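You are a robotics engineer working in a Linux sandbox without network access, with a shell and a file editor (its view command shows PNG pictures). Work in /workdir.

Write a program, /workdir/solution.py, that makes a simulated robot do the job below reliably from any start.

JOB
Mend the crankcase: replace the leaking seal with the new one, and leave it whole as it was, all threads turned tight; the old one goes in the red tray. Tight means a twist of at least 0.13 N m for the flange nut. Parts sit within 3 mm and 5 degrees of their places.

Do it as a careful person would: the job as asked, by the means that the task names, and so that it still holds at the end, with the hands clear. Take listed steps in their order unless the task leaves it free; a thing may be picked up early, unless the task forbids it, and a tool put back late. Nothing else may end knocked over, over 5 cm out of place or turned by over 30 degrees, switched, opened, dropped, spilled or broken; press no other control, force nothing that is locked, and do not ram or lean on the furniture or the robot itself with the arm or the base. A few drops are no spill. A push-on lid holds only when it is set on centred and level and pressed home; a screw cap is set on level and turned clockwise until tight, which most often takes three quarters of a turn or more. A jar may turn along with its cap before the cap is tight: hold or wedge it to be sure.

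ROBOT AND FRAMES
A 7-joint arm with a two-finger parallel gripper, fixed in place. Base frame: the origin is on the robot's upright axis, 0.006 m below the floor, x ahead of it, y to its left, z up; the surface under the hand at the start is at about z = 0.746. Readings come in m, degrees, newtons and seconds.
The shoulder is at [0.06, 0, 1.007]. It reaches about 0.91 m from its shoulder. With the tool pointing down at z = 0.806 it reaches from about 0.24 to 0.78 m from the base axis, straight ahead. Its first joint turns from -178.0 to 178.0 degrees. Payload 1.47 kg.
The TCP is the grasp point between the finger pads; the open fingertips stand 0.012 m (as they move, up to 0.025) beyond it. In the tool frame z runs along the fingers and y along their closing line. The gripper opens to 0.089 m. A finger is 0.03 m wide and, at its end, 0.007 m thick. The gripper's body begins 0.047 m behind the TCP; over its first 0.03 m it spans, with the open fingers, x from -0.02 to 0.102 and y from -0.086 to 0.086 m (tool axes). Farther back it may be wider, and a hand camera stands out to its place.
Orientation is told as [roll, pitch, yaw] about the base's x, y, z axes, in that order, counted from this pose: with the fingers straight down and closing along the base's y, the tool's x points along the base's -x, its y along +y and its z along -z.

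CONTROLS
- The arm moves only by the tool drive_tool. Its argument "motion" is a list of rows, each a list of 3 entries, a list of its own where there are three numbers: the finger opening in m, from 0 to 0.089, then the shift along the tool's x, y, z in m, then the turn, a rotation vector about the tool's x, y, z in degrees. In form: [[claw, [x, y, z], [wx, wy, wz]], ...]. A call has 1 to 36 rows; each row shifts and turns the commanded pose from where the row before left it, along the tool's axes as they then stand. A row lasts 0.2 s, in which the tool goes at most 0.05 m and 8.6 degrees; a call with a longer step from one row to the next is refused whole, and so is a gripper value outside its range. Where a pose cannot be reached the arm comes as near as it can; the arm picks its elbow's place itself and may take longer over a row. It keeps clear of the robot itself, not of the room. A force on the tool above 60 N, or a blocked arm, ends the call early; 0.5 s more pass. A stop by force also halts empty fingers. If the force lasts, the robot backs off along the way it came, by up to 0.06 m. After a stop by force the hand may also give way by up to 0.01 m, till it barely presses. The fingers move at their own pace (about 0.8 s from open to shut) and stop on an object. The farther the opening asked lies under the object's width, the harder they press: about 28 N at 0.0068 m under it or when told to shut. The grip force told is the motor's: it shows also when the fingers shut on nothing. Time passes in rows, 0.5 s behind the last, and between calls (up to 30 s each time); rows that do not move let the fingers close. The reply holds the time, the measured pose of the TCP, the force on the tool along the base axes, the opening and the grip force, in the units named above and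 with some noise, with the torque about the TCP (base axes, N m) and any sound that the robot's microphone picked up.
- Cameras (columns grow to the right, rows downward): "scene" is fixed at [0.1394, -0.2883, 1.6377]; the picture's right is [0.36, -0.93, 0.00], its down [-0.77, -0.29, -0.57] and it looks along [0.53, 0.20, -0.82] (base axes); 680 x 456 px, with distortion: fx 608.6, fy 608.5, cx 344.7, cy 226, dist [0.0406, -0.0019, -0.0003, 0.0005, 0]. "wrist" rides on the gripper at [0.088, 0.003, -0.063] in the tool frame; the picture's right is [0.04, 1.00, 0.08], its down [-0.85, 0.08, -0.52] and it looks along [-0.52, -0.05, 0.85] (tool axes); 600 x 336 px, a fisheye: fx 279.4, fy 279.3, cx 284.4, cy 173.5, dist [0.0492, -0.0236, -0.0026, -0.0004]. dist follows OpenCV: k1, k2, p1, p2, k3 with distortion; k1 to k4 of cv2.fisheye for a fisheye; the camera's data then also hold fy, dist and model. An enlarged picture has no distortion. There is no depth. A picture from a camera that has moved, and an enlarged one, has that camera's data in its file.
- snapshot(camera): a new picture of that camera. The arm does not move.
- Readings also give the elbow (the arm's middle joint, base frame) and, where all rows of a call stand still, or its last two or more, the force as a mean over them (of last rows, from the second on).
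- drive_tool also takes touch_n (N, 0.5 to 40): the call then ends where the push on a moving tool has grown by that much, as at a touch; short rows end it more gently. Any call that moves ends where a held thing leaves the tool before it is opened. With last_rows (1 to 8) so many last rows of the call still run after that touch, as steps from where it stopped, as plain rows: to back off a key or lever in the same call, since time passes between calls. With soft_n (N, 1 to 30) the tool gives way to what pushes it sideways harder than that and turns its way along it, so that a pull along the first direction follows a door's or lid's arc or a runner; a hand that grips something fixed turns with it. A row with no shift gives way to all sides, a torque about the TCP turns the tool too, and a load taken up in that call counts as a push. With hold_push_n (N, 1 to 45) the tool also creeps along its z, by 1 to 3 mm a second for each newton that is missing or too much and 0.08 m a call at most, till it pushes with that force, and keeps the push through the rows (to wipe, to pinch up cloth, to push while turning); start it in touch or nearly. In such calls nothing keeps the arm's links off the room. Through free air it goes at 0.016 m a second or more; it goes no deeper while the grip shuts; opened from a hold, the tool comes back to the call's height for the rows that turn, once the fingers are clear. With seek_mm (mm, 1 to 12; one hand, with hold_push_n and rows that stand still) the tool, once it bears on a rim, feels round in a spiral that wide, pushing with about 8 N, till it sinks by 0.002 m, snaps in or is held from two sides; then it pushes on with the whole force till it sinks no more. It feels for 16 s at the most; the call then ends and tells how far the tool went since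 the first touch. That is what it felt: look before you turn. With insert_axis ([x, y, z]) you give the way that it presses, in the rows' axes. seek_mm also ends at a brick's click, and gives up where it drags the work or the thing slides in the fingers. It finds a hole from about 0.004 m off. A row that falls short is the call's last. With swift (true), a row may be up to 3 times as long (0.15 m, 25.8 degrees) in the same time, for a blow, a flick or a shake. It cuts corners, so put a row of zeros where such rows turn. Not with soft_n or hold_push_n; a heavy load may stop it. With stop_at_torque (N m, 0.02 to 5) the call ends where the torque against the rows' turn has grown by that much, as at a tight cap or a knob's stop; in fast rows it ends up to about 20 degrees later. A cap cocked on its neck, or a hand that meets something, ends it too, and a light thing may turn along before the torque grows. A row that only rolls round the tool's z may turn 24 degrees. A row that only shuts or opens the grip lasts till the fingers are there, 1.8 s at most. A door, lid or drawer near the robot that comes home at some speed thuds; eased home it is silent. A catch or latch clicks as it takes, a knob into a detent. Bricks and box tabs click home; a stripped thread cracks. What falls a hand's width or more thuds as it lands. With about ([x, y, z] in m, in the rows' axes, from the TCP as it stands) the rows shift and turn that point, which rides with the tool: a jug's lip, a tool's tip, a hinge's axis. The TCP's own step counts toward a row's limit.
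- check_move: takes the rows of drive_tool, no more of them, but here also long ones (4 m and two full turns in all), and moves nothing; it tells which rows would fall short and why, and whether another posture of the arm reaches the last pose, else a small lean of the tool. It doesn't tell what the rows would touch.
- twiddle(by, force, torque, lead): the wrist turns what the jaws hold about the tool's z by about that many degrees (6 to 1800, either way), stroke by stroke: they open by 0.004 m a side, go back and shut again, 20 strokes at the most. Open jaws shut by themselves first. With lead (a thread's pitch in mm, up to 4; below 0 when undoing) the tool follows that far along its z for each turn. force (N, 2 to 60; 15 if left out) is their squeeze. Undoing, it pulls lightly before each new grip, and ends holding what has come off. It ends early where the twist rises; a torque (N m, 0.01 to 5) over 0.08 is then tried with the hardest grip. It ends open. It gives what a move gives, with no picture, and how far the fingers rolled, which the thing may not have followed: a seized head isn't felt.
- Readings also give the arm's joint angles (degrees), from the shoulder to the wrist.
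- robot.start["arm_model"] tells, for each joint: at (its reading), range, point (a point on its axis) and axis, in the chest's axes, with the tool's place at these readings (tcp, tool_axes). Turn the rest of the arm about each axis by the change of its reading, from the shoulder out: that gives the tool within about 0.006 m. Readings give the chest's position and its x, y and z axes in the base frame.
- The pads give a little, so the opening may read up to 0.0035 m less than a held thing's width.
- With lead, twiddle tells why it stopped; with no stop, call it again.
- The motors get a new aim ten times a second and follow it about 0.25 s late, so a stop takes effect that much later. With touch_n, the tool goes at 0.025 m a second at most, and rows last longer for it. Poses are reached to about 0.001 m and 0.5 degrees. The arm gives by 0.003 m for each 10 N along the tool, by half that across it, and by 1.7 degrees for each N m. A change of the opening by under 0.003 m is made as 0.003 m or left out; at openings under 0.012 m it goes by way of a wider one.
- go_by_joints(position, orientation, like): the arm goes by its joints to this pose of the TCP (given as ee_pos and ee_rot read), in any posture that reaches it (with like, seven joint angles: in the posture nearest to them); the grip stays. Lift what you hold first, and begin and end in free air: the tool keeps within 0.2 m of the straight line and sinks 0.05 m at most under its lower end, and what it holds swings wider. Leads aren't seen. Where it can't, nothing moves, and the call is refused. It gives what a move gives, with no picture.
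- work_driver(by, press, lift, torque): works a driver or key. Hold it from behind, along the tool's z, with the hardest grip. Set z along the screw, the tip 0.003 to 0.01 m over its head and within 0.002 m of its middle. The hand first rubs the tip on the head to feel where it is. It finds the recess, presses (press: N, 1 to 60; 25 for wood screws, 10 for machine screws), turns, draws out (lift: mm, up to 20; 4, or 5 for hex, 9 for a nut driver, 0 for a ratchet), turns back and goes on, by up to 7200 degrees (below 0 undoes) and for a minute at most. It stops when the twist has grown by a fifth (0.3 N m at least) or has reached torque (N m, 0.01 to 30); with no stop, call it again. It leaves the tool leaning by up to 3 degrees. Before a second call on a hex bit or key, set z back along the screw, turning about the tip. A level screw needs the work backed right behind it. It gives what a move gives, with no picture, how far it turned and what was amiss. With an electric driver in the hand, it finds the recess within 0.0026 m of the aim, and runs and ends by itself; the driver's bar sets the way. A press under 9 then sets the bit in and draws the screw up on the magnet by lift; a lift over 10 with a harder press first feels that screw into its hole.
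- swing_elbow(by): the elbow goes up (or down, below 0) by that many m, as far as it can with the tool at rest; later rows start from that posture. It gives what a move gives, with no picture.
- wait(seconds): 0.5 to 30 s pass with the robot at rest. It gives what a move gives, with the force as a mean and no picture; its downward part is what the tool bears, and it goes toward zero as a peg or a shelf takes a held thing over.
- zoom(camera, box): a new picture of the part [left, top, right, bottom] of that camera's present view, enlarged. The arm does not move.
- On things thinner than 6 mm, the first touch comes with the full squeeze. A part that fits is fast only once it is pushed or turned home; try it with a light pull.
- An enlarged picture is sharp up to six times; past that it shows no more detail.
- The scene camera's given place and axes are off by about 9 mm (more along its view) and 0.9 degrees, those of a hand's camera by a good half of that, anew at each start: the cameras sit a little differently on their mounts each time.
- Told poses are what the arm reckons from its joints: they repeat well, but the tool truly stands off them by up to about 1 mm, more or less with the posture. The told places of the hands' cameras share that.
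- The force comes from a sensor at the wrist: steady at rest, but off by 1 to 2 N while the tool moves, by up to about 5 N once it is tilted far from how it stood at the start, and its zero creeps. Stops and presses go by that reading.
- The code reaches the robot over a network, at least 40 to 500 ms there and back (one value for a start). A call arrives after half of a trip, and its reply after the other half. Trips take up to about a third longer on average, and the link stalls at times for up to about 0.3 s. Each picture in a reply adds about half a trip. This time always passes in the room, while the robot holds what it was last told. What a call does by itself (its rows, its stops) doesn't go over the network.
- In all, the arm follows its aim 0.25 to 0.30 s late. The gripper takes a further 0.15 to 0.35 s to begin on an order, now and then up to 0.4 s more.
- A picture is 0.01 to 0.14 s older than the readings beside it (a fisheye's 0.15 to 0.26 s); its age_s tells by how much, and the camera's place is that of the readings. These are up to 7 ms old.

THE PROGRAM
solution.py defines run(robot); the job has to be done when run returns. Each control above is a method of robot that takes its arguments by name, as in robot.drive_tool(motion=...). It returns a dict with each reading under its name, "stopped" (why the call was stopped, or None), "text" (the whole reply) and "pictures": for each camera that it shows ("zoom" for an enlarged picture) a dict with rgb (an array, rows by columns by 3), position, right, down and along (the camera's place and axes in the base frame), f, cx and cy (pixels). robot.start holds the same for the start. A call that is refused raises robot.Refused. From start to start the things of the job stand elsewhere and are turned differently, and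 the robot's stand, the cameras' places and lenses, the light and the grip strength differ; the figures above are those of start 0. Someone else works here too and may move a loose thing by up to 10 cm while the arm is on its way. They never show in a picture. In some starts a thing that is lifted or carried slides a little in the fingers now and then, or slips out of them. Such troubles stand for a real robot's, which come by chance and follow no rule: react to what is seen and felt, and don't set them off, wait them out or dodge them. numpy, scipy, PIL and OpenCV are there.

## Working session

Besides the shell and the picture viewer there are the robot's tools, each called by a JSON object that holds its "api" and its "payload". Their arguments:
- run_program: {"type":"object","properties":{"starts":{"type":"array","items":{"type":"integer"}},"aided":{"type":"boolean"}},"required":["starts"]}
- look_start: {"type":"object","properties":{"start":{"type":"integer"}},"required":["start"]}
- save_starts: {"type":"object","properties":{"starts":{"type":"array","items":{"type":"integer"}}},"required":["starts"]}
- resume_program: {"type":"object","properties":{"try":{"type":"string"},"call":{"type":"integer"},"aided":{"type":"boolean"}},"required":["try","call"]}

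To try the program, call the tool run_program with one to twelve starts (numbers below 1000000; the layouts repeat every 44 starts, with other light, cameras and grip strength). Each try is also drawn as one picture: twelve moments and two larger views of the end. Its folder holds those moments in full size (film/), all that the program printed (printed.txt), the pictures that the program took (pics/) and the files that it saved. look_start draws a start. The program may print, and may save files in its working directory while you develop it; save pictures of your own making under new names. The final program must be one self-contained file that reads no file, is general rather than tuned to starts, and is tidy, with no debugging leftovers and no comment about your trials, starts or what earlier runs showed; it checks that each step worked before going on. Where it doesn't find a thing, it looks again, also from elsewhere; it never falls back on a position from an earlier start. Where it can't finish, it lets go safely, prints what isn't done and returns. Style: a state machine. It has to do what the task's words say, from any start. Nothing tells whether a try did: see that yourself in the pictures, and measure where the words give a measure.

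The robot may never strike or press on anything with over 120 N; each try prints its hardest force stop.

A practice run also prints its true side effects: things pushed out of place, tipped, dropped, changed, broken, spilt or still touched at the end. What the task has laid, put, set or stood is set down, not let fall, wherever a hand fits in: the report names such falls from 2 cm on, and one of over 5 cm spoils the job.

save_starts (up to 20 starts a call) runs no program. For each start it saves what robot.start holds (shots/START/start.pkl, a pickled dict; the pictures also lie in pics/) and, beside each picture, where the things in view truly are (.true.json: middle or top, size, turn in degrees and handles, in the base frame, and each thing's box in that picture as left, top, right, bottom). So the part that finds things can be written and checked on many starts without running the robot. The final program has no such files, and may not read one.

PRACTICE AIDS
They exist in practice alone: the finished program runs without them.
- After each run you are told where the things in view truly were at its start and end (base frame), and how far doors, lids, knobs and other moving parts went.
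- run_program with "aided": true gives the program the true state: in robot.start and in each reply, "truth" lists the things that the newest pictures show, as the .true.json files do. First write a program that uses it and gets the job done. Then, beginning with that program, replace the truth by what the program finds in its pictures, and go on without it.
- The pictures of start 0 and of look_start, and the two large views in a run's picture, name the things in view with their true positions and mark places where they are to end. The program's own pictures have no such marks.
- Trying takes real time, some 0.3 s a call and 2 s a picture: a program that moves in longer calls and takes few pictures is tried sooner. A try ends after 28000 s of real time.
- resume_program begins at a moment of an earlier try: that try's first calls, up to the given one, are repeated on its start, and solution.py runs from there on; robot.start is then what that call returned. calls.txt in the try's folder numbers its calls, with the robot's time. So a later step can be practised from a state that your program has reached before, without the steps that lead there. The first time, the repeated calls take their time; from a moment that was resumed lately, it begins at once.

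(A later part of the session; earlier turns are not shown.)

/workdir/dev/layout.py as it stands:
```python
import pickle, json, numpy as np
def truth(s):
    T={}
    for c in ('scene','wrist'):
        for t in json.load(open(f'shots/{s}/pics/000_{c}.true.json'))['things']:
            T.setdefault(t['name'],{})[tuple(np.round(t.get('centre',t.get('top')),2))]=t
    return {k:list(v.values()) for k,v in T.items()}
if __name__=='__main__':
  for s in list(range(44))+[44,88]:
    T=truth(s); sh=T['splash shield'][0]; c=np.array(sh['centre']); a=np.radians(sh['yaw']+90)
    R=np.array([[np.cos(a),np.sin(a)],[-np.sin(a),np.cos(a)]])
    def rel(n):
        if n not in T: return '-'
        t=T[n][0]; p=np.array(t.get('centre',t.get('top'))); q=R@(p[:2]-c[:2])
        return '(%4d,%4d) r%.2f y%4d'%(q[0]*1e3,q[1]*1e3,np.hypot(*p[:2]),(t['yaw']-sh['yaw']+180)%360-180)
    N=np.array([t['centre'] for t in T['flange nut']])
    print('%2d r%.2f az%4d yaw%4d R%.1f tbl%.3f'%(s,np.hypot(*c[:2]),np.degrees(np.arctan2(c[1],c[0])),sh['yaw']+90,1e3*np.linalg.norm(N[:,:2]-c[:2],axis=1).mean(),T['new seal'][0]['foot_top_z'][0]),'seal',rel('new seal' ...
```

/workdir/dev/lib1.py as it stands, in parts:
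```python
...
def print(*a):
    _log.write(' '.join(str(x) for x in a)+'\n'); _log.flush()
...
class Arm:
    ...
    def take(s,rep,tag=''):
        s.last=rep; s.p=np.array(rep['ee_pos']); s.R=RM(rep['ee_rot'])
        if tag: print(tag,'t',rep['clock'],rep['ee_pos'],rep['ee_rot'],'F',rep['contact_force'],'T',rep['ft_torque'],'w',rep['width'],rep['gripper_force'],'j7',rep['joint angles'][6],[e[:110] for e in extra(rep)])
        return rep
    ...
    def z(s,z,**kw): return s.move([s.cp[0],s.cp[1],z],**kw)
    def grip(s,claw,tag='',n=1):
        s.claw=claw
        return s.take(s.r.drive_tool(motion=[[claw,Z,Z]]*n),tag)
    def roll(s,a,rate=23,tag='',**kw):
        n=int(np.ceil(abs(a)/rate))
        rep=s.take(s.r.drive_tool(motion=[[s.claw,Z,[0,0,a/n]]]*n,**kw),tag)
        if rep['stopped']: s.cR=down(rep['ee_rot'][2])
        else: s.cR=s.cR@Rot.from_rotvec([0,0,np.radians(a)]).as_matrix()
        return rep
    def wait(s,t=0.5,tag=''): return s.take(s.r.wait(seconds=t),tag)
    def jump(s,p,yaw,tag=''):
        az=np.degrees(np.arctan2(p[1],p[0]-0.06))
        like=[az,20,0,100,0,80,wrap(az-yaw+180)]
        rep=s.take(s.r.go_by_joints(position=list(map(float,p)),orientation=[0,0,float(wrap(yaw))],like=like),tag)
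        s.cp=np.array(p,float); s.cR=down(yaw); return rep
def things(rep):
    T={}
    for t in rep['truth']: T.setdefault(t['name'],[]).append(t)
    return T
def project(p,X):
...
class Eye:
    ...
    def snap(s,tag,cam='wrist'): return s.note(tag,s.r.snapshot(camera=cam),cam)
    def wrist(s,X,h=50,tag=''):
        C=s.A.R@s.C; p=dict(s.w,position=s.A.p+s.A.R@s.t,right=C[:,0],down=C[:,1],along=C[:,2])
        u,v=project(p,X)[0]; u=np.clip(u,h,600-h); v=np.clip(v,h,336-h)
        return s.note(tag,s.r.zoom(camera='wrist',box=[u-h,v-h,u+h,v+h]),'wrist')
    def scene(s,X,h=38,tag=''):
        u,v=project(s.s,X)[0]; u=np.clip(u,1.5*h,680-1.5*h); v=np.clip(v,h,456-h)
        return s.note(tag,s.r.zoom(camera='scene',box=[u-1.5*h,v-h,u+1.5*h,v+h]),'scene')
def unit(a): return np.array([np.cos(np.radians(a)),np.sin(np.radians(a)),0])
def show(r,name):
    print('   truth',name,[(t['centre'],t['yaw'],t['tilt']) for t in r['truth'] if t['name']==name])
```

```bash
cd /workdir; cut -c1-250 runs/009_start1/log.txt | sed 's/\[\]//' | head -42; tail -1 runs/009_start*/calls.txt
```

```text
scale 0.98183214253644 table 0.735 top 0.908
undo 0 t 66.2 [0.6506, -0.1969, 0.8516] [0.0, -0.3, -70.7] F [-1.0, -2.9, 0.0] T [0.02, 0.03, -0.02] w 0.0124 21.0 j7 -119.5 
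undo 180 t 74.1 [0.6506, -0.1967, 0.8527] [-0.2, -0.1, -70.9] F [-2.8, -0.7, 2.1] T [0.03, 0.2, -0.02] w 0.0124 22.4 j7 -119.7 
   truth flange nut [([0.651, -0.196, 0.835], -101.0, 0), ([0.537, -0.098, 0.829], -101.0, 0), ([0.509, -0.246, 0.829], -101.0, 0)]
undo 1440 t 130.9 [0.6507, -0.1968, 0.8568] [-0.1, -0.3, -70.9] F [-1.1, -2.1, 1.3] T [0.0, 0.11, 0.0] w 0.0124 22.5 j7 -120.5 
   truth flange nut [([0.651, -0.196, 0.835], 79.0, 0), ([0.537, -0.098, 0.829], -101.0, 0), ([0.509, -0.246, 0.829], -101.0, 0)]
undo 1620 t 139.1 [0.6506, -0.1963, 0.8573] [-0.2, -0.1, -71.1] F [-3.2, -0.3, 1.5] T [0.05, 0.07, -0.03] w 0.0124 22.4 j7 -120.3 
   truth flange nut [([0.651, -0.196, 0.836], -101.0, 0), ([0.537, -0.098, 0.829], -101.0, 0), ([0.509, -0.246, 0.829], -101.0, 0)]
undo 1800 t 148.4 [0.6509, -0.1965, 0.8575] [0.1, -0.1, -70.9] F [0.4, -1.0, 1.6] T [0.05, 0.04, 0.0] w 0.0124 22.3 j7 -120.6 
   truth flange nut [([0.651, -0.196, 0.836], 79.0, 0), ([0.537, -0.098, 0.829], -101.0, 0), ([0.509, -0.246, 0.829], -101.0, 0)]
undo 1980 t 157.9 [0.651, -0.1963, 0.8573] [0.0, 0.0, -71.0] F [-0.3, -0.4, -0.4] T [0.01, 0.05, 0.0] w 0.0124 22.7 j7 -120.6 
pull t 159.5 [0.6509, -0.1959, 0.8694] [0.1, -0.1, -71.0] F [0.4, -0.2, -0.3] T [0.03, 0.07, -0.01] w 0.0124 22.7 j7 -120.8 
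   truth flange nut [([0.651, -0.196, 0.848], -101.0, 0), ([0.537, -0.098, 0.829], -101.0, 0), ([0.509, -0.246, 0.829], -101.0, 0)]
set t 169.3 [0.3703, -0.1422, 0.7613] [0.0, 0.1, 169.1] F [0.3, -0.4, -0.1] T [0.05, 0.06, 0.0] w 0.0124 21.9 j7 -13.7 ['stopped in row 11: the force on the tool changed by as much as was asked; the commanded pose now lies on the r']
   truth flange nut [([0.371, -0.142, 0.74], 139.0, 0), ([0.537, -0.098, 0.829], -101.0, 0), ([0.509, -0.246, 0.829], -101.0, 0)]
to spacer t 181.4 [0.651, -0.1956, 0.8421] [0.0, -0.1, 169.0] F [0.4, -0.2, 0.1] T [0.02, 0.06, 0.01] w 0.0295 0.1 j7 -7.1 
grip spacer t 182.8 [0.6509, -0.1956, 0.8422] [0.0, -0.1, 169.0] F [0.4, -0.1, 0.2] T [0.01, 0.06, 0.0] w 0.0187 17.7 j7 -7.1 ['mean force: [0.38, -0.2, 0.12]']
pull t 185.2 [0.6514, -0.1959, 0.8725] [0.0, -0.1, 169.0] F [0.4, -0.2, -0.3] T [0.03, 0.06, -0.01] w 0.0187 18.5 j7 -7.1 
   truth steel spacer [([0.651, -0.195, 0.85], -101.0, 0), ([0.537, -0.098, 0.82], -101.0, 0), ([0.509, -0.246, 0.82], -101.0, 0)]
set t 194.2 [0.3107, -0.1304, 0.7607] [0.0, -0.1, 169.0] F [0.4, -0.1, -0.1] T [0.0, 0.06, 0.0] w 0.0187 17.7 j7 -16.0 ['stopped in row 9: the force on the tool changed by as much as was asked; the commanded pose now lies on the ro']
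   truth steel spacer [([0.311, -0.13, 0.738], -101.0, 0), ([0.537, -0.098, 0.82], -101.0, 0), ([0.509, -0.246, 0.82], -101.0, 0)]
undo 0 t 229.1 [0.5372, -0.0987, 0.851] [0.0, -0.1, -70.9] F [1.3, -2.7, 0.1] T [0.06, 0.06, 0.01] w 0.0124 20.8 j7 -117.9 
undo 120 t 236.1 [0.5382, -0.1026, 0.8509] [0.1, -0.5, -71.2] F [6.2, -7.5, 0.0] T [-0.12, 0.01, -0.03] w 0.0124 17.5 j7 -118.0 
undo 240 t 243.7 [0.5543, -0.0839, 0.8552] [-0.9, 1.0, -48.6] F [0.6, -0.1, 0.0] T [0.01, 0.09, -0.01] w 0.0043 0.1 j7 -137.0 ['stops so far: 1, the hardest at 72 N']
   truth flange nut [([0.371, -0.142, 0.74], 139.0, 0), ([0.537, -0.098, 0.829], -70.0, 0), ([0.509, -0.246, 0.829], -98.0, 0)]
undo 1440 t 315.1 [0.5542, -0.083, 0.8596] [-0.9, 0.7, -48.6] F [0.6, -0.4, 0.2] T [0.05, 0.09, -0.01] w 0.004 0.0 j7 -137.3 ['stops so far: 1, the hardest at 72 N']
   truth flange nut [([0.371, -0.142, 0.74], 139.0, 0), ([0.537, -0.098, 0.829], -70.0, 0), ([0.509, -0.246, 0.829], -98.0, 0)]
undo 1560 t 322.7 [0.5542, -0.0829, 0.8601] [-0.9, 0.8, -48.6] F [0.0, -0.1, 0.5] T [0.01, 0.01, 0.0] w 0.004 0.1 j7 -137.5 ['stops so far: 1, the hardest at 72 N']
   truth flange nut [([0.371, -0.142, 0.74], 139.0, 0), ([0.537, -0.098, 0.829], -70.0, 0), ([0.509, -0.246, 0.829], -98.0, 0)]
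undo 1680 t 329.9 [0.5545, -0.0832, 0.8599] [-1.1, 0.8, -48.5] F [0.3, 0.1, -0.1] T [-0.02, 0.06, -0.01] w 0.004 0.0 j7 -137.6 ['stops so far: 1, the hardest at 72 N']
   truth flange nut [([0.371, -0.142, 0.74], 139.0, 0), ([0.537, -0.098, 0.829], -70.0, 0), ([0.509, -0.246, 0.829], -98.0, 0)]
undo 1800 t 337.1 [0.5549, -0.0834, 0.8604] [-0.9, 1.0, -48.5] F [0.3, 0.1, -0.2] T [-0.02, 0.05, -0.01] w 0.004 0.0 j7 -137.9 ['stops so far: 1, the hardest at 72 N']
   truth flange nut [([0.371, -0.142, 0.74], 139.0, 0), ([0.537, -0.098, 0.829], -70.0, 0), ([0.509, -0.246, 0.829], -98.0, 0)]
undo 1920 t 344.3 [0.5544, -0.0834, 0.8612] [-0.7, 0.8, -48.5] F [0.5, -0.7, 0.4] T [0.09, 0.06, 0.0] w 0.004 0.1 j7 -137.2 ['stops so far: 1, the hardest at 72 N']
   truth flange nut [([0.371, -0.142, 0.74], 139.0, 0), ([0.537, -0.098, 0.829], -70.0, 0), ([0.509, -0.246, 0.829], -98.0, 0)]
undo 2040 t 351.4 [0.5544, -0.0831, 0.8604] [-1.0, 0.7, -48.4] F [0.4, -0.2, -0.1] T [0.04, 0.05, 0.01] w 0.004 0.1 j7 -137.2 ['stops so far: 1, the hardest at 72 N']
pull t 353.0 [0.5542, -0.0831, 0.8724] [-1.0, 0.7, -48.6] F [0.4, -0.2, 0.2] T [0.02, 0.07, -0.01] w 0.004 0.0 j7 -137.2 ['stops so far: 1, the hardest at 72 N']
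   truth flange nut [([0.371, -0.142, 0.74], 139.0, 0), ([0.537, -0.098, 0.829], -70.0, 0), ([0.509, -0.246, 0.829], -98.0, 0)]
set t 364.8 [0.3601, -0.1909, 0.7588] [0.1, 0.1, 168.9] F [0.6, -0.4, 0.4] T [0.06, 0.11, 0.0] w 0.004 0.1 j7 -21.6 ['stops so far: 1, the hardest at 72 N', 'stopped in row 11: the force on the tool changed by as much as was asked; the commanded pose
   truth flange nut [([0.371, -0.142, 0.74], 139.0, 0), ([0.537, -0.098, 0.829], -70.0, 0), ([0.509, -0.246, 0.829], -98.0, 0)]
to spacer t 377.3 [0.5373, -0.0982, 0.8417] [-0.1, -0.1, -71.0] F [0.6, -0.3, 0.2] T [0.05, 0.09, 0.0] w 0.0301 0.1 j7 -119.8 ['stops so far: 1, the hardest at 72 N']
grip spacer t 379.3 [0.5373, -0.0982, 0.8417] [-0.1, -0.1, -71.0] F [0.6, -0.5, 0.1] T [0.08, 0.09, 0.0] w 0.018 17.2 j7 -119.8 ['mean force: [0.65, -0.26, 0.17]', 'stops so far: 1, the hardest at 72 N']tail: option used in invalid context -- 1
```

```bash
cd /workdir && cat > dev/data.py <<'E'
import json, glob, cv2, numpy as np
def load(run):
    idx=[json.loads(l) for l in open(f'{run}/index.jsonl')]
    fs=sorted((f for f in glob.glob(f'{run}/pics/*.png')),key=lambda f:int(f.split('/')[-1].split('_')[0]))
    fs=fs[len(fs)-len(idx):]
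    for e,f in zip(idx,fs): e['file']=f
    return idx
def pic(e):
    f=e['file'] if isinstance(e,dict) else e
    p={k:(np.array(v,float) if isinstance(v,list) else v) for k,v in json.load(open(f[:-4]+'.json')).items()}
    p['rgb']=cv2.imread(f)[:,:,::-1].copy(); return p
def sheet(ims,out,n=4,k=0.5,labels=None):
    ims=[cv2.resize(i,None,fx=k,fy=k,interpolation=cv2.INTER_AREA) for i in ims]
    H=max(i.shape[0] for i in ims); W=max(i.shape[1] for i in ims); cells=[]
    for j,i in enumerate(ims):
        c=np.zeros((H,W,3),np.uint8); c[:i.shape[0],:i.shape[1]]=i[:,:,::-1]
        if labels: cv2.putText(c,str(labels[j]),(3,13),0,0.45,(0,255,0),1)
        cells.append(c)
    while len(cells)%n: cells.append(np.zeros((H,W,3),np.uint8))
    cv2.imwrite(out,np.vstack([np.hstack(cells[j:j+n]) for j in range(0,len(cells),n)]))
if __name__=='__main__':
    import sys,re
    n=int(sys.argv[1]); k=float(sys.argv[2]); pat=sys.argv[3]
    es=[e for r in sys.argv[4:] for e in load(r) if re.search(pat,e['tag'])]
    sheet([pic(e)['rgb'] for e in es],'view/m.png',n,k,[e['file'].split('/')[-1].split('_')[0]+' '+e['tag'] for e in es])
E
python3 dev/data.py 3 0.8 '^pump' runs/009_start8
```

```text
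(no output)
```

View /workdir/view/m.png

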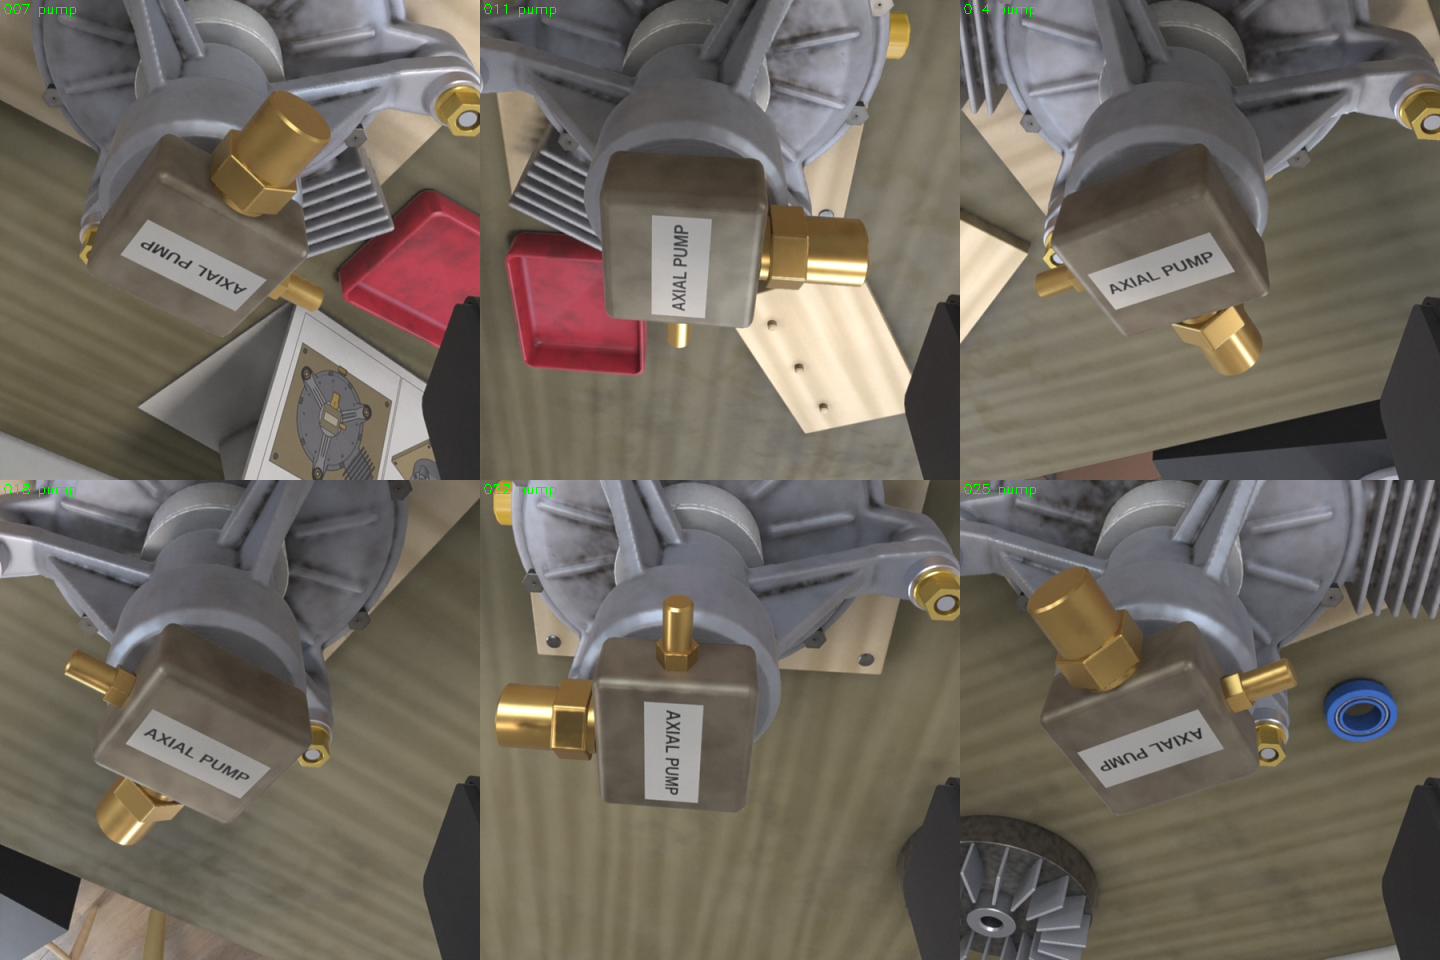

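View /workdir/runs/009_start1/film.png

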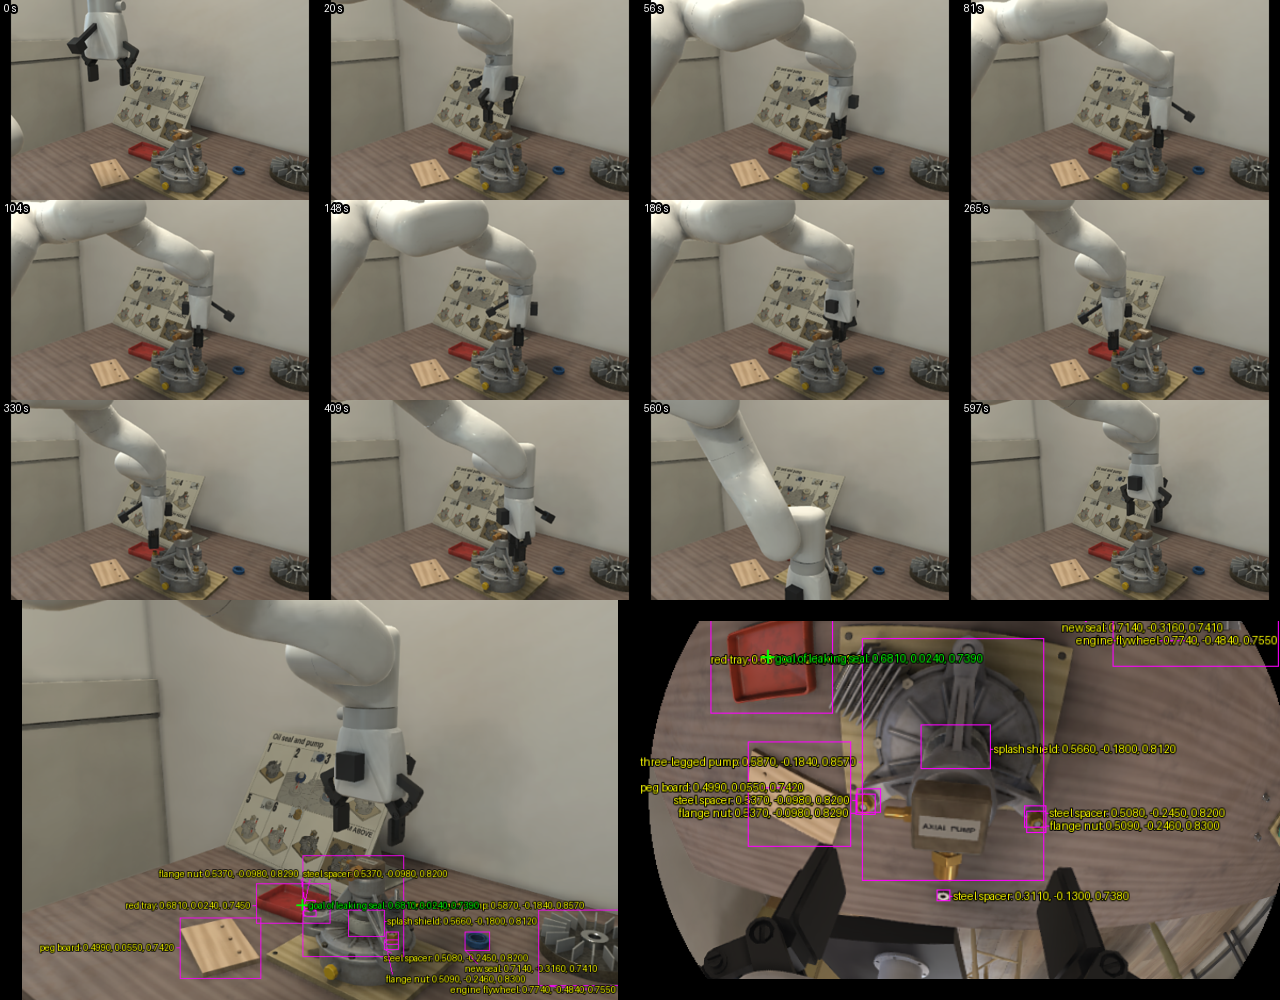

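```bash
cd /workdir && awk '$2>218 && $2<246' runs/009_start1/calls.txt | tr '\n' ';'; grep -n "^undo [0-9]\{1,3\} " runs/009_start8/log.txt | cut -c1-200;  grep -n "^undo [0-9]\{1,3\} " runs/009_start1/log.txt | cut -c1-200 | tail -3
```

```text
152 219.5 s go_by_joints;153 220.6 s wait;154 220.7 s zoom;155 224.4 s go_by_joints;156 225.8 s drive_tool;157 227.2 s drive_tool;158 229.1 s drive_tool;159 230.3 s drive_tool;160 231.1 s drive_tool;161 233.1 s drive_tool;162 234.3 s drive_tool;163 236.1 s drive_tool;164 237.8 s drive_tool;165 238.6 s drive_tool;166 240.4 s drive_tool;167 241.8 s drive_tool;168 243.7 s drive_tool;169 244.9 s drive_tool;170 245.7 s drive_tool;2:undo 0 t 76.4 [0.6664, 0.0859, 0.8708] [-0.1, -0.1, -48.8] F [-2.5, -3.0, 2.3] T [-0.08, -0.12, 0.0] w 0.0127 21.8 j7 -114.9 []
3:undo 180 t 85.3 [0.6662, 0.0857, 0.8716] [0.0, -0.2, -48.9] F [-1.6, -3.1, 2.5] T [-0.16, -0.03, -0.03] w 0.0127 21.2 j7 -114.6 []
22:undo 0 t 257.7 [0.5146, 0.1384, 0.8705] [-0.2, -0.1, -49.0] F [-1.9, -2.7, 0.8] T [0.05, -0.04, -0.02] w 0.0127 23.4 j7 -112.5 []
23:undo 120 t 265.8 [0.5145, 0.1384, 0.8715] [0.2, -0.1, -48.7] F [-2.1, -3.6, 2.3] T [0.06, 0.01, -0.03] w 0.0127 20.8 j7 -112.9 []
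24:undo 240 t 274.6 [0.5146, 0.1384, 0.8716] [0.1, -0.2, -48.7] F [-2.7, -3.1, 2.9] T [0.04, 0.02, -0.02] w 0.0127 20.8 j7 -112.7 []
47:undo 0 t 482.9 [0.5439, -0.0184, 0.8706] [0.1, -0.2, -168.7] F [-4.7, -2.1, 1.5] T [0.09, -0.09, -0.01] w 0.0133 20.7 j7 -12.6 []
48:undo 120 t 490.8 [0.5246, -0.0049, 0.8679] [1.0, 1.0, -92.4] F [-0.6, -0.2, 0.3] T [0.03, -0.08, 0.0] w 0.0044 0.0 j7 -88.7 ['stops so far: 1, the hardest at 81 N']
49:undo 240 t 498.9 [0.5243, -0.0047, 0.8681] [1.2, 1.0, -92.3] F [-0.9, 0.0, 0.2] T [0.02, -0.1, 0.01] w 0.0044 0.1 j7 -88.8 ['stops so far: 1, the hardest at 81 N']
48:undo 0 t 425.2 [0.5081, -0.2457, 0.851] [-0.2, -0.2, 169.0] F [-3.1, 2.5, 0.6] T [-0.02, 0.13, -0.01] w 0.0124 21.0 j7 -20.2 ['stops so far: 1, the hardest at 72 N']
49:undo 120 t 432.4 [0.4934, -0.2281, 0.8487] [1.1, 1.1, -113.1] F [0.3, -0.1, 0.3] T [0.0, 0.06, -0.01] w 0.0043 0.0 j7 -96.5 ['stops so far: 2, the hardest at 78 N']
50:undo 240 t 439.8 [0.4771, -0.2131, 0.8446] [2.4, 1.7, -106.9] F [0.4, -0.2, 0.0] T [0.03, 0.07, 0.0] w 0.0043 0.0 j7 -103.8 ['stops so far: 3, the hardest at 78 N']
```

```bash
cd /workdir && cat dev/lib1.py > solution.py; cat >> solution.py <<'E'
def run(robot):
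    A=Arm(robot); E=Eye(robot,A); A.claw=0.005
    n=np.array([0.537,-0.098,0.829]); X=n+[0.01,-0.03,0.05]
    A.grip(0.022,'open')
    for k in range(8):
        r=A.roll(15,rate=8,tag='back'); print(r['joint angles']); 
        if k<4: E.scene(X,55,'back')
    A.grip(0.005,'shut')
    for k in range(8):
        r=A.roll(-15,rate=8,tag='undo'); print(r['joint angles'])
E
```

```text
(no output)
```

{"api": "resume_program", "payload": {"try": "runs/009_start1", "call": 158}}

```text
start 1: the program ran to its end; ended at 249 s after 24 calls; force stops 1, the hardest at 75 N; side effects: the hand isn't clear of sc pump; sc nut1 was turned back after it was tightened; picture: runs/010_start1/film.png
truly, at the start (base frame, m): splash shield middle [0.566, -0.18, 0.812], turned -101.0 degrees; three-legged pump middle [0.587, -0.184, 0.857], turned -101.0 degrees; steel spacer middle [0.651, -0.196, 0.82], turned -101.0 degrees; steel spacer middle [0.537, -0.098, 0.82], turned -101.0 degrees; steel spacer middle [0.509, -0.246, 0.82], turned -101.0 degrees; new seal middle [0.714, -0.316, 0.741], turned -168.0 degrees; flange nut middle [0.651, -0.196, 0.829], turned -101.0 degrees; flange nut middle [0.537, -0.098, 0.829], turned -101.0 degrees; flange nut middle [0.509, -0.246, 0.829], turned -101.0 degrees; red tray top [0.681, 0.024, 0.739], turned -97.0 degrees; peg board middle [0.499, 0.055, 0.742], turned -124.0 degrees
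truly, at the end (base frame, m): splash shield middle [0.566, -0.18, 0.812], turned -101.0 degrees; three-legged pump middle [0.586, -0.184, 0.857], turned -101.0 degrees; steel spacer middle [0.311, -0.13, 0.738], turned -101.0 degrees; steel spacer middle [0.536, -0.098, 0.82], turned -101.0 degrees; steel spacer middle [0.509, -0.245, 0.82], turned -101.0 degrees; new seal middle [0.714, -0.316, 0.741], turned -168.0 degrees; flange nut middle [0.371, -0.142, 0.74], turned 139.0 degrees; flange nut middle [0.537, -0.098, 0.83], turned 19.0 degrees; flange nut middle [0.509, -0.246, 0.829], turned -100.0 degrees; red tray top [0.681, 0.024, 0.739], turned -97.0 degrees; peg board middle [0.499, 0.055, 0.742], turned -124.0 degrees; red tray middle [0.681, 0.024, 0.745], turned -97.0 degrees; leaflet middle [0.907, 0.108, 0.875], turned -108.0 degrees
```

```bash
cd /workdir; d=$(ls -dt runs/*|head -1); echo $d; cut -c1-170 $d/log.txt | paste - - ; python3 dev/data.py 2 0.9 '^back' $d
```

```text
runs/010_start1
open t 230.5 [0.5371, -0.0976, 0.8508] [0.1, -0.1, -70.9] F [0.5, -0.3, 0.0] T [0.05, 0.07, 0.0] w 0.0216 0.0 j7 -117.8 ['mean force: [1.02, -1.22, -0.38]']	back t 231.6 [0.5369, -0.0978, 0.8512] [0.0, -0.1, -85.9] F [0.5, -0.2, 0.0] T [0.04, 0.07, 0.01] w 0.0216 0.0 j7 -103.2 []
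[-22.4, 12.2, 11.2, 122.5, -3.4, 45.5, -103.2]	back t 232.7 [0.5369, -0.0976, 0.8508] [0.0, 0.0, -101.0] F [0.6, -0.3, -0.1] T [0.05, 0.08, 0.0] w 0.0216 0.1 j7 -88.4 []
[-20.8, 12.2, 9.5, 122.5, -2.9, 45.5, -88.4]	back t 233.8 [0.5371, -0.0979, 0.8505] [-0.1, 0.0, -116.0] F [0.6, 0.0, -0.2] T [0.01, 0.09, 0.0] w 0.0216 0.0 j7 -73.9 []
[-19.3, 12.2, 7.9, 122.4, -2.4, 45.6, -73.9]	back t 235.0 [0.5377, -0.0983, 0.8518] [-0.1, -0.1, -131.0] F [0.6, -0.2, -0.1] T [0.04, 0.08, 0.0] w 0.0216 0.0 j7 -59.3 []
[-17.7, 12.1, 6.3, 122.3, -1.9, 45.8, -59.3]	back t 236.1 [0.543, -0.0918, 0.8521] [-0.2, -0.7, -144.2] F [14.4, 5.4, -2.7] T [-0.12, 0.77, 0.92] w 0.022 1.1 j7 -45.0 []
[-15.7, 13.0, 5.2, 120.8, -2.1, 46.9, -45.0]	back t 237.4 [0.5525, -0.0866, 0.8527] [-0.7, -1.9, -155.5] F [39.7, 8.3, -10.7] T [0.17, 2.03, 2.47] w 0.0223 2.7 j7 -32.9 []
[-13.9, 15.1, 4.3, 117.4, -2.1, 49.5, -32.9]	back t 238.5 [0.5606, -0.0833, 0.8552] [-1.3, -2.7, -163.3] F [1.6, -0.5, 0.9] T [0.08, 0.16, -0.03] w 0.0216 0.0 j7 -25.2 ['stops so far: 1, the hardest at 75 N', 'stopp
[-12.8, 16.9, 3.6, 114.1, -1.3, 52.0, -25.2]	back t 239.5 [0.5602, -0.0811, 0.8538] [-0.6, -2.4, -178.8] F [2.3, 2.5, -0.9] T [0.0, 0.19, 0.11] w 0.0212 0.2 j7 -10.1 ['stops so far: 1, the hardest at 75 N']
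[-10.9, 16.6, 1.7, 115.1, -0.5, 50.9, -10.1]	shut t 240.7 [0.5598, -0.0837, 0.8544] [-0.5, -2.3, -179.5] F [0.5, -0.3, 0.2] T [0.04, 0.08, -0.01] w 0.0049 0.1 j7 -9.6 ['mean force: [0.53, -0.01, -0.03]', 'stops so f
undo t 241.8 [0.5598, -0.0839, 0.8541] [-1.0, -2.2, -164.3] F [0.4, -0.1, -0.1] T [0.02, 0.06, 0.0] w 0.0049 0.1 j7 -24.3 ['stops so far: 1, the hardest at 75 N']	[-12.6, 16.6, 3.3, 115.0, -1.2, 51.0, -24.3]
undo t 242.8 [0.5596, -0.084, 0.8542] [-1.5, -1.8, -149.2] F [0.5, -0.4, 0.0] T [0.05, 0.07, 0.0] w 0.0049 0.1 j7 -39.0 ['stops so far: 1, the hardest at 75 N']	[-14.4, 16.4, 5.1, 115.2, -1.8, 50.8, -39.0]
undo t 243.8 [0.5598, -0.0832, 0.8543] [-1.8, -1.4, -134.2] F [0.4, -0.1, 0.0] T [0.03, 0.06, 0.0] w 0.0049 0.2 j7 -53.3 ['stops so far: 1, the hardest at 75 N']	[-15.9, 16.5, 6.9, 115.2, -2.7, 50.7, -53.3]
undo t 244.8 [0.5602, -0.084, 0.8543] [-2.1, -0.8, -119.2] F [0.5, -0.3, -0.1] T [0.05, 0.07, -0.01] w 0.0049 0.1 j7 -68.0 ['stops so far: 1, the hardest at 75 N']	[-17.7, 16.6, 8.7, 115.1, -3.3, 50.7, -68.0]
undo t 245.9 [0.56, -0.0835, 0.8544] [-2.4, -0.4, -104.2] F [-0.1, -0.6, -0.2] T [0.08, 0.0, 0.0] w 0.0049 0.1 j7 -82.2 ['stops so far: 1, the hardest at 75 N']	[-19.3, 16.8, 10.5, 114.9, -4.2, 51.1, -82.2]
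undo t 246.9 [0.5603, -0.0835, 0.8544] [-2.4, 0.2, -89.4] F [0.1, -0.2, 0.0] T [0.03, 0.01, 0.0] w 0.0049 0.0 j7 -96.6 ['stops so far: 1, the hardest at 75 N']	[-21.1, 16.9, 12.4, 114.9, -4.8, 51.0, -96.6]
undo t 247.9 [0.5601, -0.0841, 0.8544] [-2.1, 0.8, -74.3] F [0.5, 0.0, 0.0] T [-0.01, 0.07, 0.0] w 0.0049 0.1 j7 -111.3 ['stops so far: 1, the hardest at 75 N']	[-22.9, 16.9, 14.3, 115.0, -5.5, 50.9, -111.3]
undo t 248.9 [0.5596, -0.0841, 0.8537] [-1.8, 1.5, -59.5] F [0.5, -0.2, -0.1] T [0.03, 0.08, 0.0] w 0.0049 0.0 j7 -125.8 ['stops so far: 1, the hardest at 75 N']	[-24.8, 17.1, 16.2, 115.1, -6.0, 50.9, -125.8]
```

View /workdir/view/m.png

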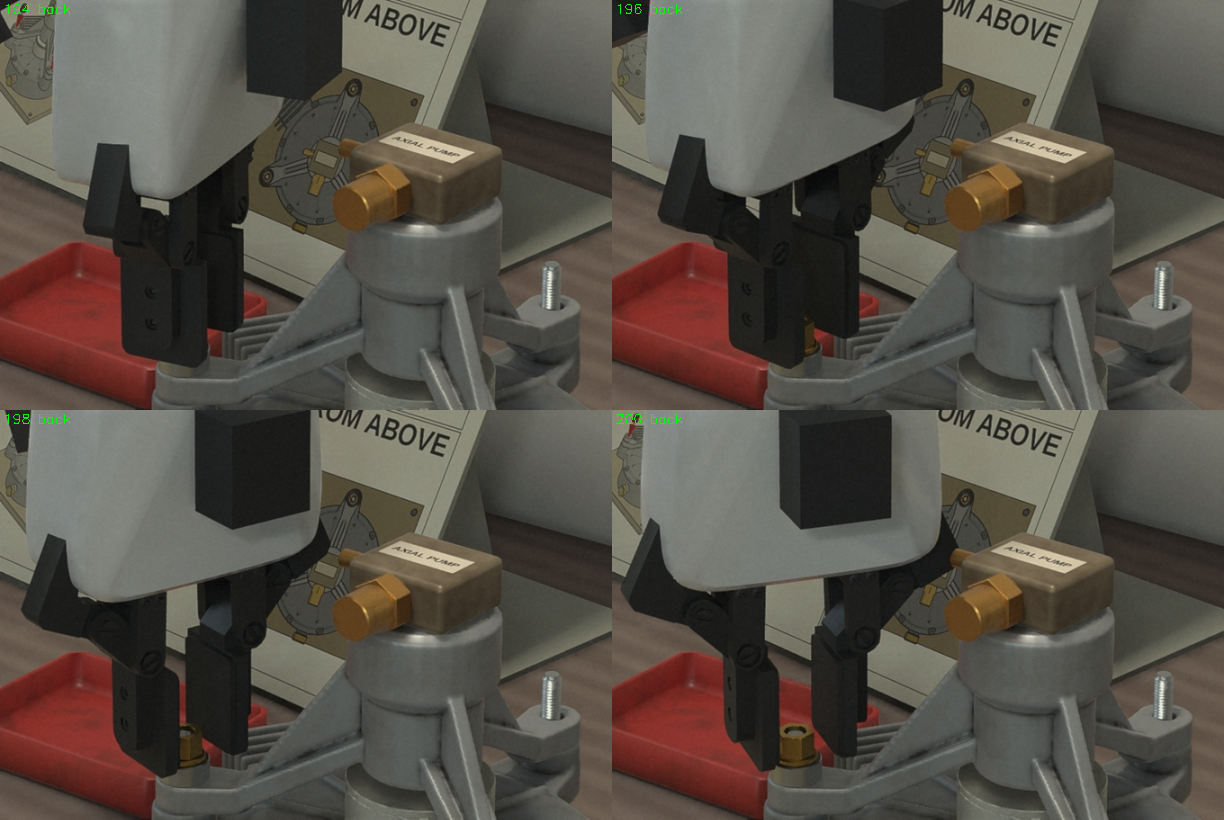

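```bash
cd /workdir
cat > dev/ortho.py <<'E'
import pickle, numpy as np, cv2, sys
sys.path.insert(0,'dev')
from layout import truth
from data import sheet
exec(open('dev/lib0.py').read().split('_log=')[0])
ims=[]
for s in range(44):
    d=pickle.load(open(f'shots/{s}/start.pkl','rb')); T=truth(s); sh=T['splash shield'][0]; c=np.array(sh['centre']); a=np.radians(sh['yaw']+90); zt=T['new seal'][0]['foot_top_z'][0]
    x,y=np.meshgrid(np.arange(0.4,-0.45,-0.005),np.arange(0.45,-0.6,-0.005),indexing='ij')
    X=np.stack([c[0]+x*np.cos(a)-y*np.sin(a),c[1]+x*np.sin(a)+y*np.cos(a),x*0+zt],-1).reshape(-1,3)
    out=None
    for cam in ('scene','wrist'):
        p=d['pictures'][cam]; uv=project(p,X).astype(np.float32).reshape(*x.shape,2)
        im=cv2.remap(cv2.GaussianBlur(p['rgb'],(0,0),0.8),uv[...,0],uv[...,1],cv2.INTER_LINEAR)
        out=im if out is None else np.where(out.sum(2,keepdims=True)>0,out,im)
    ims.append(out)
sheet(ims,'view/m.png',8,1.0,list(range(44)))
E
python3 dev/ortho.py
cat dev/lib1.py > solution.py; cat >> solution.py <<'E'
def run(robot):
    A=Arm(robot); E=Eye(robot,A); T=things(robot.start)
    c=np.array(T['splash shield'][0]['centre']); N=[np.array(t['centre']) for t in T['flange nut']]
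    zt=T['new seal'][0]['foot_top_z'][0]; top=T['three-legged pump'][0]['foot_top_z'][1]
    a0=T['splash shield'][0]['yaw']+90; yaw=a0+180
    s=np.mean([np.linalg.norm((n-c)[:2]) for n in N])/0.0885; print('scale',s,'table',zt,'top',top)
    up=np.array([0,0,1.]); H=top+0.05
    def P(x,y): return c+unit(a0)*x+unit(a0+90)*y
    A.jump([c[0],c[1],H+0.05],yaw)
    A.grip(0.025)
    def park(q,zrel,name,y=yaw,w=0.03,H=H,h=50):
        A.z(H); A.jump([q[0],q[1],H],y); A.z(zt+zrel+0.008); A.z(zt+zrel-0.004,step=0.001,touch_n=3,tag='set'); A.grip(w); A.z(zt+zrel+0.035); A.wait(); show(E.wrist([q[0],q[1],zt+zrel-0.02],h,'parked '+name),name); A.z(H)
    for i,n in enumerate(N):
        y=yaw+(0,120,-120)[i]
        A.jump([n[0],n[1],H],y); A.z(n[2]+0.05)
        A.z(n[2]-0.002+0.0243,step=0.01)
        A.grip(0.005); A.roll(-30,rate=5,tag='first')
        st=[[0.021,Z,Z]]+[[0.021,Z,[0,0,20]]]*3+[[0.005,Z,Z]]+[[0.005,Z,[0,0,-20]]]*3
        for k in range(8):
            r=A.take(robot.drive_tool(motion=st[:1]+[[0.021,[0,0,-0.0008],Z]]+st[1:]+st*3),'undo'); A.cp[2]+=0.0008
            if r['stopped']: return
        A.z(A.cp[2]+0.012,step=0.003,touch_n=8,tag='pull'); A.wait(); show(E.wrist(A.p-0.02*up,50,'held nut'),'flange nut')
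        park(P(-0.17,-0.05*i),0.0243+0.0033,'flange nut')
        A.jump([n[0],n[1],H],y); A.z(n[2]+0.045); A.wait(); E.wrist(n-0.004*up,50,'spacer on')
        A.z(n[2]-0.0053*s-0.006+0.0245,step=0.004,touch_n=4,tag='to spacer'); A.grip(0.012,'grip spacer')
        A.z(A.cp[2]+0.03,step=0.004,touch_n=8,tag='pull'); A.wait(); show(E.wrist(A.p-0.02*up,50,'held spacer'),'steel spacer'); E.wrist(n-0.008*up,50,'stud in pump')
        park(P(-0.23,-0.05*i),0.0245+0.0017,'steel spacer')
        A.grip(0.025)
    q=P(-0.013,0)
    A.jump([q[0],q[1],H],yaw-90); A.grip(0.089)
    A.z(top+0.015); A.wait(); E.snap('over pump'); E.scene([c[0],c[1],top],55,'over pump')
    A.z(top-0.019+0.0185,step=0.002,touch_n=4,tag='to pump'); E.scene([c[0],c[1],top],55,'over pump')
    A.grip(0.05,'grip pump'); E.scene([c[0],c[1],top],55,'over pump'); A.wait(tag='w')
    A.z(A.cp[2]+0.06,step=0.003,touch_n=25,tag='lift'); A.wait(tag='w'); show(E.snap('held pump'),'three-legged pump'); E.scene([c[0],c[1],top-0.03],75,'held pump')
    park(P(-0.08,-0.33),0.103*s,'three-legged pump',yaw-90,0.089,top+0.09,160)
    A.jump([c[0],c[1],H],yaw); A.z(c[2]+0.09); A.wait(); r=E.wrist(c,70,'shield on'); print(r['truth']); E.scene(c,55,'shield on'); E.snap('shield on')
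E
```

```text
(no output)
```

View /workdir/view/m.png

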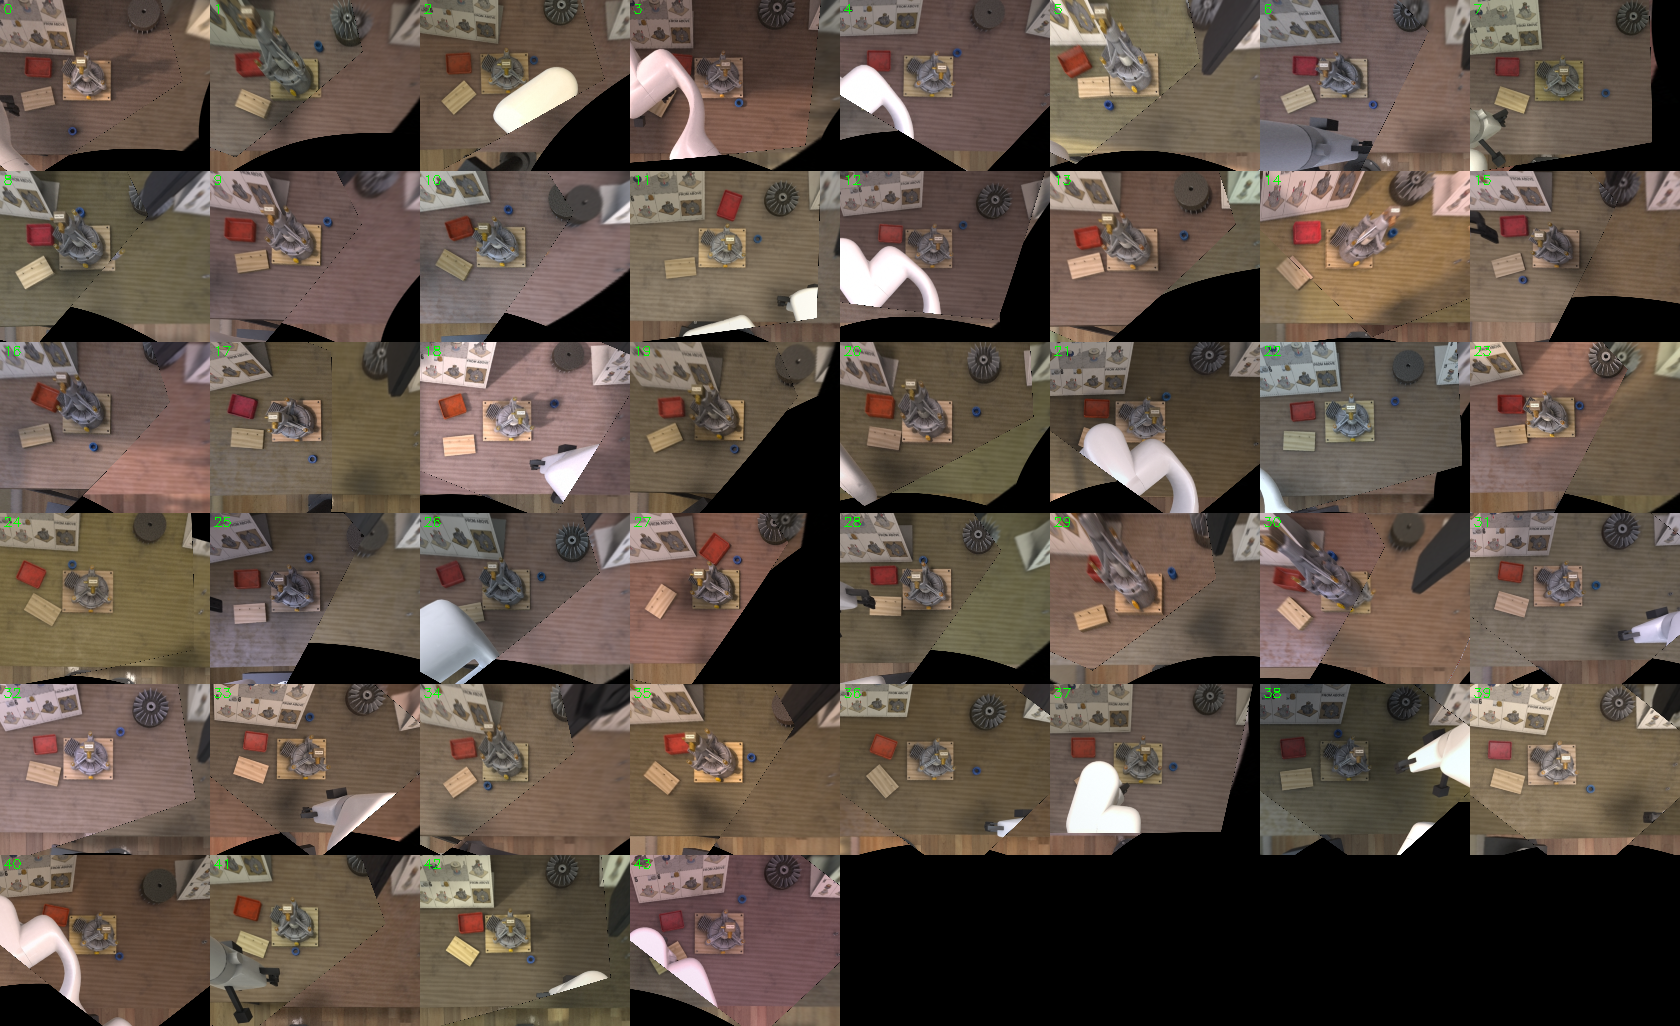

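{"api": "run_program", "payload": {"starts": [1,8], "aided": true}}

```text
start 1: the program ran to its end; ended at 496 s after 169 calls; force stops 0; side effects: none; picture: runs/011_start1/film.png
truly, at the start (base frame, m): splash shield middle [0.566, -0.18, 0.812], turned -101.0 degrees; three-legged pump middle [0.587, -0.184, 0.857], turned -101.0 degrees; steel spacer middle [0.651, -0.196, 0.82], turned -101.0 degrees; steel spacer middle [0.537, -0.098, 0.82], turned -101.0 degrees; steel spacer middle [0.509, -0.246, 0.82], turned -101.0 degrees; new seal middle [0.714, -0.316, 0.741], turned -168.0 degrees; flange nut middle [0.651, -0.196, 0.829], turned -101.0 degrees; flange nut middle [0.537, -0.098, 0.829], turned -101.0 degrees; flange nut middle [0.509, -0.246, 0.829], turned -101.0 degrees; red tray top [0.681, 0.024, 0.739], turned -97.0 degrees; peg board middle [0.499, 0.055, 0.742], turned -124.0 degrees
truly, at the end (base frame, m): splash shield middle [0.566, -0.18, 0.812], turned -101.0 degrees; three-legged pump middle [0.458, -0.495, 0.786], turned -101.0 degrees; steel spacer middle [0.34, -0.136, 0.738], turned -101.0 degrees; steel spacer middle [0.332, -0.185, 0.738], turned 139.0 degrees; steel spacer middle [0.322, -0.235, 0.738], turned 20.0 degrees; new seal middle [0.714, -0.316, 0.741], turned -168.0 degrees; flange nut middle [0.399, -0.148, 0.74], turned 19.0 degrees; flange nut middle [0.39, -0.197, 0.74], turned -102.0 degrees; flange nut middle [0.382, -0.246, 0.74], turned 140.0 degrees; red tray top [0.681, 0.024, 0.739], turned -97.0 degrees; red tray middle [0.681, 0.024, 0.745], turned -97.0 degrees; peg board middle [0.499, 0.055, 0.742], turned -124.0 degrees; engine flywheel middle [0.774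, -0.484, 0.755], turned -138.0 degrees; leaflet middle [0.907, 0.108, 0.875], turned -108.0 degrees

start 8: the program ran to its end; ended at 526 s after 169 calls; force stops 4, the hardest at 73 N; side effects: the hand isn't clear of sc pump; sc nut0 was turned back after it was tightened; picture: runs/011_start8/film.png
truly, at the start (base frame, m): splash shield middle [0.576, 0.07, 0.83], turned -79.0 degrees; three-legged pump middle [0.598, 0.074, 0.877], turned -79.0 degrees; steel spacer middle [0.666, 0.088, 0.838], turned -79.0 degrees; steel spacer middle [0.515, 0.139, 0.838], turned -79.0 degrees; steel spacer middle [0.546, -0.017, 0.838], turned -79.0 degrees; new seal middle [0.744, 0.136, 0.754], turned -92.0 degrees; flange nut middle [0.666, 0.088, 0.848], turned -79.0 degrees; flange nut middle [0.515, 0.139, 0.848], turned -79.0 degrees; flange nut middle [0.546, -0.017, 0.848], turned -79.0 degrees; red tray top [0.604, 0.303, 0.752], turned -78.0 degrees; peg board middle [0.424, 0.307, 0.755], turned -50.0 degrees; red tray middle [0.604, 0.303, 0.759], turned -78.0 degrees
truly, at the end (base frame, m): splash shield middle [0.576, 0.07, 0.83], turned -79.0 degrees; three-legged pump middle [0.599, 0.074, 0.877], turned -79.0 degrees; steel spacer middle [0.666, 0.088, 0.838], turned -78.0 degrees; steel spacer middle [0.514, 0.14, 0.838], turned -80.0 degrees; steel spacer middle [0.546, -0.018, 0.838], turned -104.0 degrees; new seal middle [0.744, 0.136, 0.754], turned -92.0 degrees; flange nut middle [0.666, 0.088, 0.855], turned 79.0 degrees; flange nut middle [0.515, 0.139, 0.855], turned 81.0 degrees; flange nut middle [0.546, -0.017, 0.855], turned 86.0 degrees; red tray top [0.604, 0.303, 0.752], turned -78.0 degrees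; red tray middle [0.604, 0.303, 0.759], turned -78.0 degrees; peg board middle [0.424, 0.307, 0.755], turned -50.0 degrees; engine flywheel middle [0.865, -0.165, 0.771], turned -32.0 degrees; leaflet middle [0.771, 0.46, 0.874], turned -87.0 degrees
```

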